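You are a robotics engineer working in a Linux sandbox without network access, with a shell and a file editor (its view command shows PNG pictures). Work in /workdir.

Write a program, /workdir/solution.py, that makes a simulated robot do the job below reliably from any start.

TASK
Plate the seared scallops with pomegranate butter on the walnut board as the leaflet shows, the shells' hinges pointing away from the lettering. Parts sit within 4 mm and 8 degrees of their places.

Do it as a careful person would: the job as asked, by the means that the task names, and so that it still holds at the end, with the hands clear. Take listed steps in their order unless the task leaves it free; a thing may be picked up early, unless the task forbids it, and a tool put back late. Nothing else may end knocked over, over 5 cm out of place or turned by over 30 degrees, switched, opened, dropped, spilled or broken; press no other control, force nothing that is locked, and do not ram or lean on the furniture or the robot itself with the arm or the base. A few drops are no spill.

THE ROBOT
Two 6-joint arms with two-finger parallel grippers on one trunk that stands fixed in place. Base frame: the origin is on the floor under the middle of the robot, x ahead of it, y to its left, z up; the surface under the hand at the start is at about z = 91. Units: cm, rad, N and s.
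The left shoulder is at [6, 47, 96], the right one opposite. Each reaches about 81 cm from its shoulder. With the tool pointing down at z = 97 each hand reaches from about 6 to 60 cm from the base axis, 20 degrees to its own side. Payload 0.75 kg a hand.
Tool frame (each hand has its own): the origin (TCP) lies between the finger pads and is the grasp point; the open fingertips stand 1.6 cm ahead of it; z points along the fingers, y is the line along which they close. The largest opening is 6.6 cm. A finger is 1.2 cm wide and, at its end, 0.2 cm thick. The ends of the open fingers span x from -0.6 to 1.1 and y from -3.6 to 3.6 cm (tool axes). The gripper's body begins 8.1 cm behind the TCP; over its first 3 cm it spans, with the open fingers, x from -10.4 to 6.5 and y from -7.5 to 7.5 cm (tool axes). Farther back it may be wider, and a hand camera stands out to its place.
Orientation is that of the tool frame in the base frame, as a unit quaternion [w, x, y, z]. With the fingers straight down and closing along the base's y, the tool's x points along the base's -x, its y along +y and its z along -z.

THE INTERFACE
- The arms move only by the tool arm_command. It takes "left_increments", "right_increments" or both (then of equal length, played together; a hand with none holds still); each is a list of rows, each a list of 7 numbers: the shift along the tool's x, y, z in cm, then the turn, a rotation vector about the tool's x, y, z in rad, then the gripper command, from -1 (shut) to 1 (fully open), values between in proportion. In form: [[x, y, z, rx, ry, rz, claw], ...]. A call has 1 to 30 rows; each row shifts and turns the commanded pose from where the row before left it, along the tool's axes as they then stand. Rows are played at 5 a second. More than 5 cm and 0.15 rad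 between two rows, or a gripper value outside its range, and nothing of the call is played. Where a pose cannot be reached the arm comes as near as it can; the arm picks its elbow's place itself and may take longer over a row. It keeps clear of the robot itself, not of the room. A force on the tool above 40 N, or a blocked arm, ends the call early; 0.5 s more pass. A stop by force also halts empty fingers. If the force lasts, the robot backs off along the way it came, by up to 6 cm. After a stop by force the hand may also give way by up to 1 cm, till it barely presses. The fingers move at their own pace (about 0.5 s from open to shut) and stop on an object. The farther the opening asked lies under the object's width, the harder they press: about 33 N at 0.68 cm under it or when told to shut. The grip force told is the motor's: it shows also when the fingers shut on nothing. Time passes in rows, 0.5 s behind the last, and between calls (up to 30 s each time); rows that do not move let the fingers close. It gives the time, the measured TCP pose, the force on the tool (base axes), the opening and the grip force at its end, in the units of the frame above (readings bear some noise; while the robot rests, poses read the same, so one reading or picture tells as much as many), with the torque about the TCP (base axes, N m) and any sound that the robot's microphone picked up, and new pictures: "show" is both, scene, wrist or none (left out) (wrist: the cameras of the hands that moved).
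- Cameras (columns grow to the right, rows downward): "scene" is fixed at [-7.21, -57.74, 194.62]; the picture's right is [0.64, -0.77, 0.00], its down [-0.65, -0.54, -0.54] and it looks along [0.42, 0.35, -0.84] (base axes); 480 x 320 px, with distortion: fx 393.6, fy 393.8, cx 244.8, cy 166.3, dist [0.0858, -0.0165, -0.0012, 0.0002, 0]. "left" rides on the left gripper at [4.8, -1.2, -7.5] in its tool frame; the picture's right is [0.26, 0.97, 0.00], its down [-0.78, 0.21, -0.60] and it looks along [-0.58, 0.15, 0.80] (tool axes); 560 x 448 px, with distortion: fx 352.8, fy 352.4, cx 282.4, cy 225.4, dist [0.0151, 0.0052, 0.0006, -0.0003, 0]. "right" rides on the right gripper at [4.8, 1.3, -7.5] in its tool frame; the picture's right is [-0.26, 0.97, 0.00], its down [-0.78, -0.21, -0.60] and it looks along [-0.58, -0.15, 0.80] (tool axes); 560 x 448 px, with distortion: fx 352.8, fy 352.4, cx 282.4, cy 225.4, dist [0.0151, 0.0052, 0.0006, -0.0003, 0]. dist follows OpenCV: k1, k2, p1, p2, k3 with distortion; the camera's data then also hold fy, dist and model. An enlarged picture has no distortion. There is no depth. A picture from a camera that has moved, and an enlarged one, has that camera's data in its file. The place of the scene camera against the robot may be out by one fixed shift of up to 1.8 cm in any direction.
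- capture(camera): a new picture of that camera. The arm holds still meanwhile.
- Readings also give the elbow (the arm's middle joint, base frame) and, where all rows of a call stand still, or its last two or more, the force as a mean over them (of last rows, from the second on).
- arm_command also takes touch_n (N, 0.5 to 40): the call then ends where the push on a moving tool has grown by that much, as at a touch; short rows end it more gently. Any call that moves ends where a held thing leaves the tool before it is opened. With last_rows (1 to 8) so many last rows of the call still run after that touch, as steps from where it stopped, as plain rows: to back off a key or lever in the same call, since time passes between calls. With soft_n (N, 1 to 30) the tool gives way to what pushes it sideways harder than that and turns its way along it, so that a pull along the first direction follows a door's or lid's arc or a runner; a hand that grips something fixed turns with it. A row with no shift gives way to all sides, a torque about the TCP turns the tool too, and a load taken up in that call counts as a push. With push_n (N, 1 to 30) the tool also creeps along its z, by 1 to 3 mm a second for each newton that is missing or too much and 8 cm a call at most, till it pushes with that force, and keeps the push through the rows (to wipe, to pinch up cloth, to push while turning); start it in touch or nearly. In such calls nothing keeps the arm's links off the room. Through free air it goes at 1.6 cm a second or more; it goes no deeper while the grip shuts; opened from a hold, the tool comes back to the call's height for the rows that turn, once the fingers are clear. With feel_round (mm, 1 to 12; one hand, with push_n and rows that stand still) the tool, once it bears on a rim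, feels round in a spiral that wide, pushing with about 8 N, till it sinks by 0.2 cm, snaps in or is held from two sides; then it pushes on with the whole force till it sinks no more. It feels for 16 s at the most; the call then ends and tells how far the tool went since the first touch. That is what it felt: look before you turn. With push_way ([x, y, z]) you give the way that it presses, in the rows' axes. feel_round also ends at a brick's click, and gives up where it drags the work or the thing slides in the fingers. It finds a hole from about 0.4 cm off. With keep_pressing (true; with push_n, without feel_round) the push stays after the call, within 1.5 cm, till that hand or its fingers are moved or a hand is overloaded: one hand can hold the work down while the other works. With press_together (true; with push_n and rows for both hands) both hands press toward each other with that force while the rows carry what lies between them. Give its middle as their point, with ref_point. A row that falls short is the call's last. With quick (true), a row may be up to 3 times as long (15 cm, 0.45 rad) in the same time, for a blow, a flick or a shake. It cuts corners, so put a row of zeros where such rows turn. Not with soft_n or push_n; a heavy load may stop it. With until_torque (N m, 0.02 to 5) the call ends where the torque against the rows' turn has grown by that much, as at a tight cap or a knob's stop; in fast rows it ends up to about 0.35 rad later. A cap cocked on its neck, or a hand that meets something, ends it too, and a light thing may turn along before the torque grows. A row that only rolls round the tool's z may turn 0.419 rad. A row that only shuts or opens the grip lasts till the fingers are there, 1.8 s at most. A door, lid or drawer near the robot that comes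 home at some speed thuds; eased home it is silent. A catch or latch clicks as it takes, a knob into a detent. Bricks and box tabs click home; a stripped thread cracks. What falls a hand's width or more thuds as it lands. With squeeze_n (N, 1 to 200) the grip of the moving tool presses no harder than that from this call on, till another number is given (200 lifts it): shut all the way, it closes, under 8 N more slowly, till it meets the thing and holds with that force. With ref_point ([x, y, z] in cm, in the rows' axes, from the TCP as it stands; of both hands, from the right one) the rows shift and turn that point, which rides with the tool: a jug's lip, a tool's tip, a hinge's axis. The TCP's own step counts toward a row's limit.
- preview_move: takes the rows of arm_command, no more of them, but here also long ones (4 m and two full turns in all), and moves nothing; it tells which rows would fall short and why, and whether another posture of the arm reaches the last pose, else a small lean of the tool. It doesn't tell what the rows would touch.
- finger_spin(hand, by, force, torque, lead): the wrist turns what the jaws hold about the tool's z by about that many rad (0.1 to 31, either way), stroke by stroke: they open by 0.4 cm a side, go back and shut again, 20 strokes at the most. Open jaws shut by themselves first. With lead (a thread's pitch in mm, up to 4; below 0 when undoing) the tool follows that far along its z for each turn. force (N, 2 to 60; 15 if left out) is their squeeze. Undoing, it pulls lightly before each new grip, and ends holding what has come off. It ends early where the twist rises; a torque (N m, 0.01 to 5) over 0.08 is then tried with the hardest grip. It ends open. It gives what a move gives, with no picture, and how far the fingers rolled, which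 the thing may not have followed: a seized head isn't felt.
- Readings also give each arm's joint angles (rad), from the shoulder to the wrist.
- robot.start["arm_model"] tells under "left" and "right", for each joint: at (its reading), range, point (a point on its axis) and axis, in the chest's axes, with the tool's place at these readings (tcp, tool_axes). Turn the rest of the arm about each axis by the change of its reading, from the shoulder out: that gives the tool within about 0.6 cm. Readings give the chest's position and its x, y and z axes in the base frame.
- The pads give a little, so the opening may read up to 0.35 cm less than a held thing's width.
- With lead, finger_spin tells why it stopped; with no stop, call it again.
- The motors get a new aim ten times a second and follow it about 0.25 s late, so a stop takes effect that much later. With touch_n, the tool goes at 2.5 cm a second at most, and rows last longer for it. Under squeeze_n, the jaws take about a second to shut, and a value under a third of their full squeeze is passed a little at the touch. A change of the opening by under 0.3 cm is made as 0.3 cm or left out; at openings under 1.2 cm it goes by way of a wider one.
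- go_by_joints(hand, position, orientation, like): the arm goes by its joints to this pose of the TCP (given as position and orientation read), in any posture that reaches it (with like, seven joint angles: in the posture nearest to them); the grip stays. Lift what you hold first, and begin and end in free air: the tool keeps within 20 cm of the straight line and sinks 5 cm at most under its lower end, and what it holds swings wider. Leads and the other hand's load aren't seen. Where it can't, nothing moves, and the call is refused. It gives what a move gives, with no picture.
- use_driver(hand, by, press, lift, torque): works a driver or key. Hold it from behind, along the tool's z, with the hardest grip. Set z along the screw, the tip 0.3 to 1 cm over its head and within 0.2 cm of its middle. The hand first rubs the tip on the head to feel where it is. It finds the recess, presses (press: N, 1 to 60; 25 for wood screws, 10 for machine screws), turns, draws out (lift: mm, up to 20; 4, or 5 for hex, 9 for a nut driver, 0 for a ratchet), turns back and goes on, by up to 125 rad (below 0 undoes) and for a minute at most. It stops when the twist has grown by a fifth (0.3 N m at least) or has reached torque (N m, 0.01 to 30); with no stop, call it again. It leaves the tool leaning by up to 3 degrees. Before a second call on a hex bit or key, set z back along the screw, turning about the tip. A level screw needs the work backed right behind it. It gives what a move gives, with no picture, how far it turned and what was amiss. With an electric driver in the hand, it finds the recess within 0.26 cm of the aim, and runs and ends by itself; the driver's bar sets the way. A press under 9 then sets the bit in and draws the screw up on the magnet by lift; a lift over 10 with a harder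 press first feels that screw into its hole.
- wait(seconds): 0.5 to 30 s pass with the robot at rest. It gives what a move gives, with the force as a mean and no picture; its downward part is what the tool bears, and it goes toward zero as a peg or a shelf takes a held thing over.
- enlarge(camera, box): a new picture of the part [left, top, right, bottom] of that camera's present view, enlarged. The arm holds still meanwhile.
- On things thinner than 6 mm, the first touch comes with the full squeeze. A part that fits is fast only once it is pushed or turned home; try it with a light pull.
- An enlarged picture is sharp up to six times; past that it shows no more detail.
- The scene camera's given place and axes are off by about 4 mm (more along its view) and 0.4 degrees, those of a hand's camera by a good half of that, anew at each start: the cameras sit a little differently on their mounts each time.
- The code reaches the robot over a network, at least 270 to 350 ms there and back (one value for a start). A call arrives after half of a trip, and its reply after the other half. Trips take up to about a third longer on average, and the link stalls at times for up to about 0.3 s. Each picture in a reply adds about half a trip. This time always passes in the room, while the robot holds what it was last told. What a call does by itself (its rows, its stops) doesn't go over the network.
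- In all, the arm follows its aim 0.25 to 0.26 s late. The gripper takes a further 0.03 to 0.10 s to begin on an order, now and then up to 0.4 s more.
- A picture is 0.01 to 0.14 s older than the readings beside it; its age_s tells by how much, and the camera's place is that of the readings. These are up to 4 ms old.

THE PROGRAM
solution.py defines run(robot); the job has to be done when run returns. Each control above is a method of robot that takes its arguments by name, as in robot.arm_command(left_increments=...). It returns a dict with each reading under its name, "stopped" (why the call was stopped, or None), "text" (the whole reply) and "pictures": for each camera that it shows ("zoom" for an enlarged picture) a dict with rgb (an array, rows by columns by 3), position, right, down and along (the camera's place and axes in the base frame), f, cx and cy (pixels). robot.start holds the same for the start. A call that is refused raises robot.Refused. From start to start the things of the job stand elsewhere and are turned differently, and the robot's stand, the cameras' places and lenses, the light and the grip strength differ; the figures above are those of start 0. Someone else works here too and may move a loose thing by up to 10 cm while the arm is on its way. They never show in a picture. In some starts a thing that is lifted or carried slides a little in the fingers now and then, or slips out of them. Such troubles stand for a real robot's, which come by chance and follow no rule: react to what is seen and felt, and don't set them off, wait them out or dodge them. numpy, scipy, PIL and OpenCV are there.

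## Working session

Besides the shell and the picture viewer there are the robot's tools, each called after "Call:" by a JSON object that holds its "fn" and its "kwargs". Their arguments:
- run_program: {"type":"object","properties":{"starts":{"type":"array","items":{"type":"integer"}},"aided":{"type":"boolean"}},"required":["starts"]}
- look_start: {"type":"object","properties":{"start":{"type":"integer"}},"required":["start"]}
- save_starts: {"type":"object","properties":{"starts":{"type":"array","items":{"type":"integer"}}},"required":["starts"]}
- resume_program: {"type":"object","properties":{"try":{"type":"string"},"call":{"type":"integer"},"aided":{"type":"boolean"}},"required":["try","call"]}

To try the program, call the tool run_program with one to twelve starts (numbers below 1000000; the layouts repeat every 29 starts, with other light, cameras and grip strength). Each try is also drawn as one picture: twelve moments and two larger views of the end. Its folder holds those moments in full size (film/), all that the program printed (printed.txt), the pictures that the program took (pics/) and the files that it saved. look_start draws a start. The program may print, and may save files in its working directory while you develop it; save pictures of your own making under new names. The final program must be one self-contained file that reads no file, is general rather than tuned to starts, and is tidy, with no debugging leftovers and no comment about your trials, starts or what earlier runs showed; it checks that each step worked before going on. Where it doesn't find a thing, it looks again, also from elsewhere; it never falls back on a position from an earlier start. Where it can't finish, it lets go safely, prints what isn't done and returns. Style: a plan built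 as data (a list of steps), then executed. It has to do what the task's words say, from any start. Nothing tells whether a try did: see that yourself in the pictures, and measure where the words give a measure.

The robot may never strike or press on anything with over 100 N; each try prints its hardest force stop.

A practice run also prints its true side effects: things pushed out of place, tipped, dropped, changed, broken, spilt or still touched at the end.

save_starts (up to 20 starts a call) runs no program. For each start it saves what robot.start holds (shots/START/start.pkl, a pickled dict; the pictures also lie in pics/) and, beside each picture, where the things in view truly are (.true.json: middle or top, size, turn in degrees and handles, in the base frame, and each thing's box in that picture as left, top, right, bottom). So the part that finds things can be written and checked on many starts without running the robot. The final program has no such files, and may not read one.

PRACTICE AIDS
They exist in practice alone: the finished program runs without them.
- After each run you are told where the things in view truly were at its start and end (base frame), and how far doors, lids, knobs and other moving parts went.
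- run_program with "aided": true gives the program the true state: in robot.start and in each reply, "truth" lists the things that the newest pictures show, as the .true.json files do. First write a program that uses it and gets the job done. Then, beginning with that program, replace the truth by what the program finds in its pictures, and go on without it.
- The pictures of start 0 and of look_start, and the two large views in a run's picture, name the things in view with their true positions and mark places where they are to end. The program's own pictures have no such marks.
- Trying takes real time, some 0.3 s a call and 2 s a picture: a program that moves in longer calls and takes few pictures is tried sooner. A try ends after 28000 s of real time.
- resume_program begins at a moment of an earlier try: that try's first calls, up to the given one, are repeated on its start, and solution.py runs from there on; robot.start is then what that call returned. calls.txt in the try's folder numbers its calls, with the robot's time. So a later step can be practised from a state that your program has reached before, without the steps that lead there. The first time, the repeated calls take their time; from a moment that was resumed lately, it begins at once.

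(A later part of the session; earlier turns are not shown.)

```bash
cd /workdir && wc -l src/*.py && cat src/60_planning.py
```

```text
  182 src/10_geometry.py
  134 src/20_views.py
  127 src/30_calibrate.py
  200 src/35_things.py
  224 src/40_finding.py
  133 src/50_arm.py
  238 src/60_planning.py
  492 src/70_cook.py
 1730 total


# ---------------------------------------------------------------- keeping clear

def skin(corners, step):
    """Points about a step apart on the hull of some corners."""
    points = []
    for a, b, c in corners[ConvexHull(corners).simplices]:
        n = int(max(np.linalg.norm([a - b, b - c, c - a], axis=1)) / step) + 1
        points += [(i * a + j * b + (n - i - j) * c) / n for i in range(n + 1) for j in range(n + 1 - i)]
    cells = np.unique(np.round(np.array(points) / step), axis=0, return_index=True)[1]
    return np.r_[corners, np.array(points)[cells]]


FINGER = np.r_[skin(BLADE, 0.45), skin(KNUCKLE, 1.5)]
BODY = np.concatenate([skin(corners, 1.5) for corners in (
    box((-3, 3), (-7.5, 7.5), (-11, -8.1)), box((-10.4, -3), (-4, 4), (-14, -8.1)),
    np.array([(x, y, z) for y in (-2.4, 2.4) for x, z in ((5.7, -6.8), (6.5, -8.1), (5, -10.5), (3, -8.1), (3, -10.5))]))])


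def faces(points):
    planes = ConvexHull(points).equations
    return planes[np.unique(planes.round(2), axis=0, return_index=True)[1]]


class Room:
    """What the arms have to keep clear of."""

    def __init__(self):
        self.near, self.things = None, []
        self.hulls = {kind: [faces(solid[::3] if kind.round else solid) for solid in kind.solids] for kind in KINDS}

    def of(self, kind):
        return [thing for thing in self.things if thing.kind is kind]

    def others(self, *things):
        return [thing for thing in self.things if thing not in things]

    def on_top_of(self, thing):
        """What lies on a thing, from the top down."""
        riders = [other for other in self.others(thing) if other.kind in (SHELL, SCALLOP, PAT, CUP, LEMON)
                  and other.pose[2, 3] > thing.pose[2, 3] + 0.8
                  and np.all(np.abs(apply(inv(thing.pose), other.pose[:3, 3])[:2]) < thing.kind.solids[0][:, :2].max(0))]
        return sorted(riders, key=lambda other: -other.pose[2, 3])

    def gap(self, points, margins, skip=()):
        """How much more than their margins the points keep from everything, up to 2 cm."""
        least = 2.0
        for thing in self.others(*skip):
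            local = apply(inv(thing.pose), points)
            close = ((local[:, 2] < thing.kind.height + margins + least)
                     & (np.hypot(local[:, 0], local[:, 1]) < thing.kind.radius + margins + least))
            if close.any():
                for hull in self.hulls[thing.kind]:
                    gaps = (local[close] @ hull[:, :3].T + hull[:, 3]).max(1) - margins[close]
                    least = min(least, gaps.min() - (0.35 if thing.kind is RAIL else 0))
        return least

    def arm_gap(self, hand, tool, opening, skip=()):
        fingers = np.concatenate(both_fingers(FINGER, opening))
        elbow, wrist, _ = links(hand, joints_for(hand, tool))
        limbs = np.r_[np.linspace(apply(tool, [0, 0, -13]), wrist, 4), np.linspace(wrist, elbow, 9)]
        points = np.r_[apply(tool, np.r_[fingers, BODY]), limbs]
        margins = np.r_[0.1 * (1.6 - fingers[:, 2]), np.full(len(BODY), 0.8), np.full(len(limbs), 5.5)]
        return self.gap(points, margins, skip)

    def travel_gap(self, hand, tool, opening, load=None):
        """Clearance of an arm on its way, with the points of what it carries in tool axes."""
        points = apply(tool, np.concatenate(both_fingers(BLADE, opening) + ([] if load is None else [load])))
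        return min(self.arm_gap(hand, tool, opening), self.gap(points, np.zeros(len(points))), points[:, 2].min() - TABLE)


# ---------------------------------------------------------------- choosing grips

@dataclass
class Grip:
    """How a kind is taken."""
    width: float
    tips: float            # height of the fingertips over its underside
    force: float
    swing: float = 0.005   # how far it may swing about the fingers, in rad
    play: float = 1.2      # how much wider the fingers stand as they come down and as they let go

    @property
    def opening(self):
        return self.width + self.play


GRIPS = {SHELL: Grip(3.72, 1.25, 20, swing=0.1), SCALLOP: Grip(3.85, 1.25, 3), PAT: Grip(2.35, 0.3, 2.5),
         CUP: Grip(4.35, 2.2, 6, play=1.4), LEMON: Grip(4.7, 1.7, 4, play=1.4)}
TILTS = (-30, -15, 0, 12, 22, 30, 38, 45)
PAD = np.array([0.3, 0.0, 1.0])
TIP = np.array([0.36, 0.0, 1.6])
NARROW = 1.3
BOWL_FLOOR, BOWL_PLAY = 1.1, 0.6
WORKING_REACH = 58.6
RELAY_COST = 3.0


def grasp(kind, heading, tilt, inset=0.0):
    """The tool's pose in the frame of a thing. A shell is pinched at the ends of its hinge."""
    R = pointing(heading, tilt)
    over_tips = (R @ PAD)[2] - (BLADE @ R.T)[:, 2].min()
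    spot = [0, 4.0 + 3.5e-4 * tilt ** 2 - inset if kind is SHELL else 0, GRIPS[kind].tips + over_tips + 0.4 * inset]
    return pose(spot - R @ PAD, R)


@dataclass
class Leg:
    """One carry by one hand."""
    hand: str
    held: np.ndarray       # the tool's pose in the frame of the thing
    goal: np.ndarray       # where the thing is set down, turned as suits the hand if it is round
    base: Thing            # what it is set down on, if not on the counter
    cost: float
    last: bool = True


class Planner:
    """Chooses the hand and the grip for a carry, and a place to pass a thing on where one carry won't do."""

    def __init__(self, room, eyes):
        self.room, self.eyes = room, eyes

    def effort(self, hand, tool, opening, skip):
        """How awkward it is to stand at a pose; infinite where it can't be done."""
        q = self.eyes[hand].calibration.joints(tool)
        ideal = links(hand, q)
        span = np.linalg.norm(ideal[1] - SHOULDER[hand])
        if not (reachable(hand, ideal[2], WORKING_REACH) and np.hypot(*(ideal[1] - SHOULDER[hand])[:2]) > 17):
            return np.inf
        gap = min(self.room.arm_gap(hand, tool, opening, skip),
                  self.room.arm_gap(hand, links(hand, joints_for(hand, tool) - SHOULDER_ONLY * 0.12)[2], opening, skip))
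        if gap < -0.25:
            return np.inf
        return (12 * max(0.45 - gap, 0) + 0.3 * (2 - gap) + 0.35 * max(span - 55, 0) + 3 * max(q[4] - 1.9, 0)
                + 0.15 * q[5] ** 2 + 0.5 * q[3] ** 2)

    def stances(self, hand, kind, T, skip):
        """For each grip that is the same to the thing, the easiest way to stand at it: (effort, heading)."""
        if kind.round:
            options = {tilt: [(heading, tilt, 0.0) for heading in range(0, 360, 9)] for tilt in TILTS}
        else:
            ways = [(heading, tilt, 0.0) for heading in (90, 270) for tilt in TILTS]
            options = {way: [way] for way in ways + [(90, tilt, inset) for tilt in (22, 30) for inset in (0.3,)]}
        best = {key: min((self.effort(hand, T @ grasp(kind, *way), GRIPS[kind].opening, skip), way) for way in ways)
                for key, ways in options.items()}
        return {key: found for key, found in best.items() if found[0] < np.inf}

    def both_hands(self, kind, T, skip):
        return {(hand, key): found for hand in HANDS for key, found in self.stances(hand, kind, T, skip).items()}

    @staticmethod
    def join(kind, takes, puts, goal, base):
        legs = []
        for hand, key in takes.keys() & puts.keys():
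            (effort, way), (more, other_way) = takes[hand, key], puts[hand, key]
            legs.append(Leg(hand, grasp(kind, *way), goal @ pose(rotation=rot_z(np.radians(other_way[0] - way[0]))), base,
                            effort + more + ((way[1] - 5) / 28) ** 2 + 6 * way[2]))
        return min(legs, key=lambda leg: (leg.cost, leg.hand), default=None)

    def free_places(self, thing):
        """Level places for passing a thing on, well apart from everything else."""
        room, places = self.room, []
        floors = [(np.array([x, y, TABLE]), None) for x in room.near + thing.kind.radius + np.arange(1, COUNTER_DEPTH - 8, 2)
                  for y in np.arange(-30, 60, 2.0)]
        if thing.kind is PAT:
            floors = [(apply(slate.pose, [u, 0, SLATE.height]), slate) for slate in room.of(SLATE)
                      for u in np.arange(-6, 6.1, 2)] + floors
        if thing.kind is SHELL:
            floors = [(apply(board.pose, SEATS[site]), board) for board in room.of(BOARD) for site in SHELL_SITES] + floors
        for point, floor in floors:
            outline = point + turned((thing.kind.radius, 0.3), (0.0, 0.3))[::4]
            if room.gap(outline, np.zeros(len(outline)), (thing, floor)) > 1.0:
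                if all(np.linalg.norm(point - other) > 3.5 for other, _ in places):
                    places.append((point, floor))
        return places

    def takes(self, thing):
        bowls = [shell for shell in self.room.of(SHELL) if thing.kind is SCALLOP and apart(shell.pose, thing.pose) < 1]
        return self.both_hands(thing.kind, thing.pose, (thing, *bowls))

    def hemmed_in(self, thing):
        return (thing.kind is SHELL and thing.pose[2, 3] < TABLE + 0.8
                and all(effort > 2 for effort, _ in self.takes(thing).values()))

    def route(self, thing, goal, base):
        """The first leg of the easiest way to bring a thing to its goal on a base."""
        kind, takes = thing.kind, self.takes(thing)
        puts = self.both_hands(kind, goal, (thing, base if base.kind is SHELL else None))
        best = self.join(kind, takes, puts, goal, base)
        least = best.cost if best else np.inf
        if takes and puts and least > RELAY_COST + 3:
            middle = np.mean([SHOULDER[min(ways, key=ways.get)[0]] for ways in (takes, puts)] + [goal[:3, 3]], 0)
            for point, floor in sorted(self.free_places(thing), key=lambda place: np.linalg.norm(place[0] - middle))[:14]:
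                for yaw in (0,) if kind.round else np.radians(np.arange(0, 360, 20)):
                    place = flat(*point, yaw)
                    there = self.both_hands(kind, place, (thing,))
                    first, second = self.join(kind, takes, there, place, floor), self.join(kind, there, puts, goal, base)
                    if first and second and first.cost + second.cost + RELAY_COST < least:
                        best, least = first, first.cost + second.cost + RELAY_COST
                        best.last = False
        if best is None:
            raise Trouble(f"no hand can {'set down' if takes else 'take'} the {kind.name}")
        return best

    def aside(self, thing):
        """A leg that brings a round thing out of the way."""
        takes = self.takes(thing)
        for point, floor in sorted(self.free_places(thing), key=lambda place: np.linalg.norm(place[0] - thing.pose[:3, 3])):
            leg = self.join(thing.kind, takes, self.both_hands(thing.kind, flat(*point), (thing,)), flat(*point), floor)
            if leg:
                return leg
        raise Trouble(f"there is no room to set the {thing.kind.name} aside")

    def drag(self, shell):
        """A hand, a pose with its fingertips in the bowl, and a shift that draws a hemmed-in shell into the open."""
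        room, rim = self.room, apply(shell.pose, np.concatenate(SHELL.solids))
        options = []
        for angle, length in itertools.product(np.radians(np.arange(0, 360, 20)), (2, 3, 4, 5.5)):
            way = np.array([np.cos(angle), np.sin(angle), 0])
            gaps = [room.gap(rim + way * d, np.zeros(len(rim)), (shell,)) for d in np.linspace(0, length, 5)]
            end = shifted(shell.pose, way * length)
            if min(gaps) > min(gaps[0], 0.6) - 0.1 and gaps[-1] > 0.6 and end[0, 3] > room.near + 5:
                takes = self.both_hands(SHELL, end, (shell,))
                options += [(np.mean(sorted([e for e, _ in takes.values()] + [6] * 5)[:5]) + 0.1 * length, length, tuple(way))]
        for _, length, way in sorted(options):
            shift = np.array(way) * (length + BOWL_PLAY)
            stances = []
            for hand, heading, tilt in itertools.product(HANDS, range(0, 360, 20), (0, 12, 22, 30)):
                R = pointing(heading, tilt)
                T = pose(apply(shell.pose, [0, 0, BOWL_FLOOR + 0.05]) - R @ TIP, R)
                effort = sum(self.effort(hand, shifted(T, k * shift), NARROW, (shell,)) for k in (0, 1))
                stances.append((effort + (tilt / 28) ** 2, hand, heading, tilt, T))
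            effort, hand, _, _, T = min(stances, key=lambda stance: stance[0])
            if effort < np.inf:
                return hand, T, shift
        raise Trouble("a shell is hemmed in")
```

```bash
cd /workdir && cat src/70_cook.py
```

```text
# ---------------------------------------------------------------- the job

@dataclass(frozen=True)
class Step:
    """Bring a thing of some kind to a site of the board, onto the thing that is there."""
    kind: Kind
    site: str
    onto: Kind


PLAN = ([Step(SHELL, site, BOARD) for site in SHELL_SITES]
        + [Step(SCALLOP, site, SHELL) for site in SHELL_SITES]
        + [Step(PAT, site, SCALLOP) for site in SHELL_SITES]
        + [Step(CUP, "jelly cup", BOARD), Step(LEMON, "lemon half", BOARD)])

# Poses as x, y, z, heading, tilt. They differ much in the wrist's angles, which the calibration needs.
SURVEY = {"left": [(30, 2, 110, -75, 22), (37, 7, 109, -45, 14), (28, 14, 112, -15, 0), (40, 22, 109, -15, 0),
                   (27, 30, 112, 5, -8), (40, 36, 110, 40, -10), (26, 44, 112, -10, -10), (39, 48, 110, -70, -12),
                   (27, 58, 112, 10, -10), (40, 62, 110, -20, -14), (34, 56, 110, 80, 5), (42, 50, 110, 0, -20)],
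          "right": [(20, -32, 114, 5, -5), (23, -20, 113, -15, -5), (24, -22, 112, 80, 0), (26, -8, 112, 10, 0),
                    (30, -6, 109, -70, 0), (34, -9, 109, -35, 0), (30, 2, 109, 55, 18), (36, -5, 109, 20, 12),
                    (22, -3, 110, -5, 0), (28, -10, 111, -100, -5)]}
PARK = {"left": (24, 52, 115, 10, 0), "right": (16, -38, 116, 30, 0)}
LIKELY = {LEAFLET: 0.8, BOARD: 0.3, TRAY: 0.3, SLATE: 0.3, SHELL: 0.45, SCALLOP: 0.35, PAT: 0.38, CUP: 0.35, LEMON: 0.33}
STACK = {BOARD: 0.0, SHELL: BOWL_FLOOR, SCALLOP: BOWL_FLOOR + SCALLOP.height}
KNOWN = np.array([0.1, 0.1, 0.1, 0.01, 0.01, 0.1])
FIXED = np.array([0.05, 0.05, 0.001, 0.001, 0.001, 0.002])
CLOSE, WIDE = (0.45, 0.25, 0.15, 0.1), (0.9, 0.6, 0.3, 0.15, 0.1)
STRAY = np.radians(0.6)
AIMED_AT, ALLOWED = (0.24, np.radians(5.5)), (0.34, np.radians(7.5))
TRIES = 10


class Lost(Trouble):
    """A thing is not where it was."""

    def __init__(self, thing):
        super().__init__(f"the {thing.kind.name} is not where it was")
        self.thing = thing


def joints_at(hand, x, y, z, heading, tilt):
    return joints_for(hand, pose((x, y, z), pointing(heading, tilt)))


class Cook:
    def __init__(self, robot):
        self.arms = {hand: Arm(robot, hand) for hand in HANDS}
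        self.eyes = {hand: arm.eye for hand, arm in self.arms.items()}
        self.room = Room()
        self.planner = Planner(self.room, self.eyes)
        self.calibrator = Calibrator(self.eyes)
        self.turns = itertools.cycle((0, 15, -15))
        self.unsure = []       # things that have to be looked for before the work goes on
        self.out = None        # the hand that is not parked
        self.gripped = None    # the tool's pose in the frame of the thing that it holds, as the fingers closed
        self.held = None       # the same as last seen

    # ------------------------------------------------------------ looking

    def tour(self):
        """Pictures of the whole counter from well above it; each further tour takes them from other angles."""
        self.use(None)
        self.arms["right"].travel(joints_at("right", *PARK["right"]))
        views, turn = [], next(self.turns)
        for hand, arm in self.arms.items():
            arm.opening = OPEN
            for x, y, z, heading, tilt in SURVEY[hand]:
                q = joints_at(hand, x, y, z, heading + turn, tilt)
                arm.travel(q if self.clearance(arm, q) > 1.9 else joints_at(hand, x, y, z, heading, tilt))
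                views.append(arm.look())
            if hand == "right":
                arm.travel(joints_at(hand, *SURVEY[hand][3]))
            arm.travel(joints_at(hand, *PARK[hand]))
        return views

    def get_ready(self):
        """Calibrate the arms and map the counter, with more pictures if the first ones don't suffice."""
        for tours_left in (2, 1, 0):
            try:
                return self.survey(self.calibrate(self.tour()))
            except Trouble:
                if not tours_left:
                    raise

    def calibrate(self, views):
        for hand, eye in self.eyes.items():
            seat_camera(eye, [view for view in views if view.hand == hand])
        for view in views:
            view.settle()
            self.calibrator.add(view)
        self.calibrator.solve()
        return views

    def survey(self, views):
        room, chart = self.room, Map()
        room.things = []
        room.near, far = chart.counter_edges(views)
        allowed = (chart.grid[..., 0] > room.near) & (chart.grid[..., 0] < far)
        for kind in KINDS[1:]:
            count = max(1, sum(step.kind is kind for step in PLAN))
            found = chart.spot(kind, views, TABLE + kind.foot, allowed, room.of(LEAFLET), count)
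            room.things += [Thing(kind, T) for score, T in found if score > LIKELY[kind]]
            if kind in (LEAFLET, BOARD) and not room.of(kind):
                raise Trouble(f"the {kind.name} was not found")
            if kind is LEAFLET:
                allowed &= ~chart.inside(room.things[0])
        rail = Thing(RAIL, flat(far, room.things[0].pose[1, 3], TABLE))
        rail.pose = measure(RAIL, rail.pose, views, [1, 1e-3, 1e-3, 1e-5, 1e-5, 0.02], room.things, (1, 0.5, 0.25, 0.15)).pose
        for thing in room.things:
            if thing.kind.edges:
                spread = LOOSE if thing.kind is PAT else STANDING
                thing.pose = measure_at_rest(thing.kind, thing.pose, views, spread, room.others(thing), WIDE[1:]).pose
        room.things.append(rail)

    def confirm(self, thing, views, spread, method=measure, load=()):
        """The pose that close views show of a thing which should be near its known one."""
        others = self.room.others(thing) + list(load)
        fit = method(thing.kind, thing.pose, views, spread, others, CLOSE)
        alike = max(np.nan_to_num([likeness(thing.kind, fit.pose, view, others) for view in views], nan=1.0), default=1.0)
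        outlined, in_sight = fit.share > 0.7, fit.count >= 20
        if (in_sight and fit.share < 0.3) or (alike < 0.3 and not (in_sight and outlined)):
            raise Lost(thing)
        return fit.pose

    def confirm_unmoved(self, thing, view, load=()):
        """One view can mend a pose a little, but can't tell where a thing has been moved to."""
        seen = self.confirm(thing, [view], FIXED if thing.kind is BOARD else KNOWN, load=load)
        if np.linalg.norm(seen[:3, 3] - thing.pose[:3, 3]) > 0.33:
            raise Lost(thing)
        return seen

    def vantage(self, arm, point, distance, taken=()):
        """Joints from which a hand sees a point well, and otherwise than from those already taken."""
        options = []
        for heading, tilt, more in itertools.product(range(0, 360, 20), (-25, -12, 0, 12, 25, 38), (0, 3, 6)):
            R = pointing(heading, tilt)
            T = pose(point - R @ [0, 0, distance + more], R)
            q = arm.eye.calibration.joints(T)
            if reachable(arm.hand, links(arm.hand, q)[2]) and reachable(arm.hand, T):
                eye = apply(T, arm.eye.seat[:3, 3])
                alike = sum(max(0, 1 - np.linalg.norm(eye - view.camera[:3, 3]) / 9) for view in taken)
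                options.append((0.3 * np.linalg.norm(q - arm.q) + ((tilt + 12) / 45) ** 2 + 0.08 * more + 3 * alike, q, T))
        for _, q, T in sorted(options, key=lambda option: option[0]):
            if self.room.travel_gap(arm.hand, T, OPEN) > 1.5:
                return q
        return None

    def look_at(self, point, distance, count):
        """Pictures of a point from several sides."""
        for hand in sorted(HANDS, key=lambda hand: lever(hand, point) - 10 * (hand == self.out)):
            views = []
            for _ in range(count):
                q = self.vantage(self.arms[hand], point, distance, views)
                if q is None:
                    break
                arm = self.use(hand)
                arm.opening = OPEN
                self.move(arm, q)
                views.append(arm.look())
            if views:
                return views
        return []

    def pick_out(self, kind, views, thing=None):
        """Where the views show a thing of some kind that is not known, or else the given one."""
        room, chart = self.room, Map()
        allowed = (chart.grid[..., 0] > room.near) & (chart.grid[..., 0] < room.of(RAIL)[0].pose[0, 3])
        for other in room.of(LEAFLET) + [other for other in room.of(kind) if other is not thing]:
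            allowed &= ~chart.inside(other)
        heights = [kind.foot] + [foot for foot in kind.feet if foot >= BOARD.height]
        found = [place for z in heights for place in chart.spot(kind, views, TABLE + z, allowed, room.of(LEAFLET), 1)]
        score, T = max(found, key=lambda place: place[0], default=(0, None))
        return T if score > LIKELY[kind] else None

    def size_up(self, thing):
        """Measure from close by a thing whose place is roughly known."""
        kind = thing.kind
        views = self.look_at(apply(thing.pose, [0, 0, kind.height / 2]), 15 if kind is BOARD else 8, 3)
        guesses = [T for T in (thing.pose, self.pick_out(kind, views, thing)) if T is not None]
        fits = [measure_at_rest(kind, T, views, STANDING if kind is BOARD else LOOSE, self.room.others(thing), WIDE)
                for T in guesses]
        thing.pose = max(fits, key=lambda fit: fit.share).pose

    def search(self, kind):
        """Look over the whole counter for a thing that is missing."""
        found = self.pick_out(kind, self.tour())
        if found is None:
            raise Trouble(f"a {kind.name} is nowhere to be seen")
        self.room.things.append(Thing(kind, found))
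        self.size_up(self.room.things[-1])

    def find_again(self, thing):
        """Look round its last place for a thing, then over the whole counter; forget it if it does not show."""
        last = flat(*thing.pose[:2, 3], min(thing.pose[2, 3], TABLE + BOARD.height), yaw_of(thing.pose))
        riders = self.room.on_top_of(thing) if thing.kind is BOARD else []
        thing.pose, thing.role = last, None
        found = self.pick_out(thing.kind, self.look_at(last[:3, 3], 15, 3), thing)
        if found is None:
            found = self.pick_out(thing.kind, self.tour(), thing)
        if found is None and thing.kind is BOARD:
            raise Lost(thing)
        if found is None:
            return self.room.things.remove(thing)
        thing.pose = found
        self.size_up(thing)
        for rider in riders:
            rider.pose = thing.pose @ inv(last) @ rider.pose

    # ------------------------------------------------------------ moving

    def use(self, hand):
        """Park the arm that is out, unless it is the one wanted."""
        if self.out not in (None, hand):
            self.move(self.arms[self.out], joints_at(self.out, *PARK[self.out]))
        self.out = hand
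        return self.arms.get(hand)

    def clearance(self, arm, q, load=None):
        return self.room.travel_gap(arm.hand, arm.eye.calibration.tool(q), max(arm.width, arm.opening), load)

    def move(self, arm, goal, load=None):
        """Travel by the first of several ways that is clear."""
        start, home = arm.q, joints_at(arm.hand, *PARK[arm.hand])
        ways = [[goal]] + [[start - SHOULDER_ONLY * a, goal - SHOULDER_ONLY * b, goal]
                           for a, b in ((0.06, 0.06), (0.12, 0.12), (0.2, 0.2), (0.3, 0.3))]
        for rise, pull in itertools.product((0.05, 0.15, 0.3), (0.4, 1.0)):
            ends = [q - SHOULDER_ONLY * rise for q in (start, goal)]
            drawn = [q + pull * (home - q) * [0, 1, 1, 1, 1, 0] for q in ends]
            ways.append([ends[0], *drawn, ends[1], goal])
        wanted = min(1.6, self.clearance(arm, start, load) - 0.1, self.clearance(arm, goal, load) - 0.1)
        best = (-np.inf, None)
        for way in ways:
            path = np.concatenate([np.linspace(a, b, int(np.abs(b - a).max() / 0.025) + 2) for a, b in zip([start] + way, way)])
            fade = np.minimum(*[np.abs(path - end)[:, :5].max(1) for end in (start, goal)]) / 0.12
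            spare = min(self.clearance(arm, q, load) - wanted - (1.6 - wanted) * min(k, 1) for q, k in zip(path, fade))
            best = max(best, (spare, way), key=lambda option: option[0])
            if spare >= 0:
                break
        arm.travel(*best[1])

    def come_down(self, arm, target, point, pause, aim, load=None):
        """Bring a point of the tool over its place in a target pose, which aim(view) mends at the height of a pause.

        Returns the target and the point as they were last aimed.
        """
        for _ in range(3):
            goal, reach = arm.eye.calibration.joints(target), lever(arm.hand, apply(target, point))
            for height in np.arange(pause + 2, 14, 1.0):
                hover = goal - SHOULDER_ONLY * height / reach
                if self.clearance(arm, hover, load) > 1.2:
                    break
            self.move(arm, hover, load)
            arm.close_in(target, point, height - 1, 0.4, STRAY)
            arm.close_in(target, point, pause, 0.25, STRAY)
            arm.rebase(SHOULDER_ONLY * FRICTION)
            target, point = aim(arm.look())
            twist = rotvec(arm.eye.calibration.tool(arm.landing(apply(target, point)[2], point))[:3, :3].T @ target[:3, :3])
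            if arm.miss(target, point) < 0.7 and np.linalg.norm(twist * [1, 1, 0.3]) < np.radians(3):
                return target, point
            arm.lift(height - pause)
        raise Trouble(f"the {arm.hand} hand does not settle on its aim")

    def back_off(self, arm, load=None):
        """Rise by the shoulder until the hand is clear of everything."""
        reach = lever(arm.hand, arm.tool[:3, 3])
        for height in np.arange(3.5, 12, 1.0):
            if self.clearance(arm, arm.q - SHOULDER_ONLY * height / reach, load) > 1.5:
                break
        arm.lift(height)

    # ------------------------------------------------------------ handling

    def reach_for(self, arm, thing, held, point, pause):
        """Bring the tool to a pose in the frame of a thing, which is looked at on the way."""

        def aim(view):
            thing.pose = self.confirm_unmoved(thing, view)
            return thing.pose @ held, point

        target, _ = self.come_down(arm, thing.pose @ held, point, pause, aim)
        if arm.miss(target, point) > 0.2:
            arm.close_in(target, point, pause, 0.2)
        arm.close_in(target, point, 0.7, 0.12)
        arm.sink(apply(target, point)[2], point)

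    def draw_out(self, shell):
        hand, T, shift = self.planner.drag(shell)
        arm = self.use(hand)
        arm.set_fingers(NARROW, 20)
        self.reach_for(arm, shell, inv(shell.pose) @ T, TIP, 2.5)
        arm.slide(shift)
        shell.pose = shifted(shell.pose, shift * (1 - BOWL_PLAY / np.linalg.norm(shift)))
        self.back_off(arm)
        self.size_up(shell)

    def feel_for(self, arm, thing, view):
        """Note how far a thing has slid down in the fingers, or swung about them."""
        if not self.holds(arm, thing):
            raise Trouble(f"the {thing.kind.name} has slipped out")
        T, swing = view.tool @ inv(self.gripped), GRIPS[thing.kind].swing
        spread = [0.02 + swing / 2, 0.02 + swing / 2, 0.4, swing, swing, swing / 5]
        fits = {drop: measure(thing.kind, shifted(T, -UP * drop), [view], spread, (), CLOSE) for drop in (0, 0.6, 1.2)}
        fit = fits[max(fits, key=lambda drop: fits[drop].share - 0.15 * (drop > 0))]
        if fit.share > 0.5:
            self.held = inv(fit.pose) @ view.tool

    def take(self, thing, leg):
        """Close the fingers on a thing, which centres and squares it between them."""
        arm, grip = self.use(leg.hand), GRIPS[thing.kind]
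        arm.set_fingers(grip.opening, 20)
        self.reach_for(arm, thing, leg.held, PAD, thing.kind.height - grip.tips + 0.7)
        arm.set_fingers(0, grip.force)
        off = inv(thing.pose @ leg.held) @ arm.tool
        self.held = self.gripped = leg.held @ pose(off[:3, 3] * [1, 0, 1], rot_y(rotvec(off[:3, :3])[1]))
        if not self.holds(arm, thing):
            raise Trouble(f"the fingers did not close on the {thing.kind.name}")

    @staticmethod
    def holds(arm, thing):
        return arm.opening == 0 and abs(arm.width - GRIPS[thing.kind].width) < 0.7

    def load(self, thing):
        return apply(inv(self.held), np.concatenate(thing.kind.solids)[::2])

    def put(self, arm, thing, goal, base):
        """Set the held thing down at a goal, if its base is still there."""

        def aim(view):
            self.feel_for(arm, thing, view)
            if base and base.kind.edges:
                self.confirm_unmoved(base, view, [Thing(thing.kind, view.tool @ inv(self.held))])
            return goal @ self.held, inv(self.held)[:3, 3]

        self.back_off(arm, self.load(thing))
        target, foot = self.come_down(arm, goal @ self.held, inv(self.held)[:3, 3], 2.0, aim, self.load(thing))
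        arm.close_in(target, foot, 0.85 if base and base.kind is BOARD else 0.5, 0.05)
        arm.sink(goal[2, 3] + 0.08, foot)
        arm.set_fingers(GRIPS[thing.kind].opening, GRIPS[thing.kind].force)

    def carry(self, thing, leg):
        """Take a thing and set it down; if that fails while it is still held, put it back."""
        arm = self.arms[leg.hand]
        self.take(thing, leg)
        thing.role = None
        self.room.things.remove(thing)
        try:
            self.put(arm, thing, leg.goal, leg.base)
        except Trouble:
            if self.holds(arm, thing):
                self.put(arm, thing, thing.pose, None)
            raise
        finally:
            thing.pose = arm.tool @ inv(self.held)
            self.room.things.append(thing)
        thing.pose = flat(*thing.pose[:2, 3], leg.goal[2, 3], yaw_of(thing.pose))
        self.back_off(arm)
        self.inspect(thing)

    def let_go(self):
        """Free the hand that is out, whatever it was doing."""
        if self.out:
            arm = self.arms[self.out]
            arm.set_fingers(max(arm.opening, min(arm.width + 1.2, OPEN)), 20)
            self.back_off(arm)

    # ------------------------------------------------------------ the steps

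    def placed(self, kind, site):
        return next((thing for thing in self.room.of(kind) if kind is BOARD or thing.role == site), None)

    def undone(self):
        return [step for step in PLAN if not self.placed(step.kind, step.site)]

    def seat(self, step):
        board = self.room.of(BOARD)[0]
        return shifted(board.pose @ pose(SEATS[step.site]), UP * STACK[step.onto])

    def goal(self, step):
        """The place of a step's thing: on its base, midway between the middles of that and of its site."""
        seat, base = self.seat(step), self.placed(step.onto, step.site)
        if base and base.kind is not BOARD:
            seat[:2, 3] = (seat[:2, 3] + base.pose[:2, 3]) / 2
        return seat

    def in_place(self, thing, step, limits):
        """Whether a thing lies within the limits of both its site and its base."""
        off, base = inv(self.seat(step)) @ thing.pose, self.placed(step.onto, step.site)
        shift = max(np.linalg.norm(off[:2, 3]), apart(thing.pose, base.pose) if base and base.kind is not BOARD else 0)
        turn = max(tilt_of(off), 0 if thing.kind.round else abs(yaw_of(off)))
        return shift < limits[0] and abs(off[2, 3]) < 0.3 and turn < limits[1]

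    def choose(self, step):
        """The loose thing that lies at this step's site, or else suits it best with an eye on the steps to come."""
        loose = [thing for thing in self.room.of(step.kind) if thing.role is None]
        nearest = min(loose, key=lambda thing: apart(thing.pose, self.goal(step)))
        if len(loose) == 1 or apart(nearest.pose, self.goal(step)) < SHELL.radius + step.kind.radius:
            return nearest
        steps = [s for s in self.undone() if s.kind is step.kind and self.placed(s.onto, s.site)][:len(loose)]
        takes = [self.planner.takes(thing) for thing in loose]
        costs = []
        for s in steps:
            goal, base = self.goal(s), self.placed(s.onto, s.site)
            puts = self.planner.both_hands(s.kind, goal, (base,) if base.kind is SHELL else ())
            legs = [self.planner.join(s.kind, ways, puts, goal, base) for ways in takes]
            costs.append([min(leg.cost, 9) if leg else 9 for leg in legs])
        order = min(itertools.permutations(range(len(loose)), len(steps)), key=lambda o: sum(c[i] for c, i in zip(costs, o)))
        return loose[order[0]]

    def inspect(self, top):
        """Measure a thing, what it lies on and the board, and note what has left its place."""
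        room, board = self.room, self.room.of(BOARD)[0]
        views = self.look_at(apply(top.pose, [0, 0, top.kind.height / 2]), 8, 2)
        if top in room.on_top_of(board):
            board.pose = levelled(self.confirm(board, views, FIXED))
        top.pose = self.confirm(top, views, LOOSE * 0.5, measure_at_rest)
        for step in PLAN:
            thing = self.placed(step.kind, step.site)
            if thing and apart(thing.pose, top.pose) < 2:
                if thing is not top:
                    thing.pose = self.confirm(thing, views, LOOSE * 0.3, measure_at_rest)
                if not self.in_place(thing, step, ALLOWED):
                    thing.role = None

    def advance(self, step, limits):
        """Make one move toward a step's end."""
        if all(thing.role for thing in self.room.of(step.kind)):
            self.search(step.kind)
        thing = self.choose(step)
        riders = self.room.on_top_of(thing)
        if self.in_place(thing, step, limits):
            thing.role = step.site
            return
        self.unsure = (riders or [thing])[:1]
        if riders:
            self.carry(riders[0], self.planner.aside(riders[0]))
        elif self.planner.hemmed_in(thing):
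            self.draw_out(thing)
        else:
            self.carry(thing, self.planner.route(thing, self.goal(step), self.placed(step.onto, step.site)))
        self.unsure = []

    def persist(self, action, *arguments):
        """Do something once all is known to be where it is thought; after a mishap, get ready for another try."""
        try:
            while self.unsure:
                self.find_again(self.unsure[-1])
                self.unsure.pop()
            action(*arguments)
        except Trouble as trouble:
            print(f"Trying again: {trouble}.")
            if isinstance(trouble, Lost) and trouble.thing not in self.unsure:
                self.unsure.append(trouble.thing)
            self.let_go()

    def work(self):
        """Go on with the first step that is not done, until none is left."""
        tries = Counter()
        while self.undone():
            step = self.undone()[0]
            tries[step] += 1
            if tries[step] > TRIES:
                raise Trouble(f"the {step.kind.name} does not get to its place")
            self.persist(self.advance, step, AIMED_AT if tries[step] < TRIES // 2 else ALLOWED)

    def review(self):
        """Look at the top of each site once more."""
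        for step in {step.site: step for step in PLAN}.values():
            thing = self.placed(step.kind, step.site)
            if thing:
                self.persist(self.inspect, thing)
        self.persist(self.use, None)


def run(robot):
    cook = Cook(robot)
    try:
        cook.get_ready()
        for _ in range(3):
            cook.work()
            cook.review()
            if not cook.undone():
                break
    except (Trouble, robot.Refused) as trouble:
        print(f"Stopping: {trouble}.")
        with suppress(Trouble, robot.Refused):
            cook.let_go()
            cook.use(None)
    for step in cook.undone():
        print(f"Not done: the {step.kind.name} at the place of {step.site}.")
```

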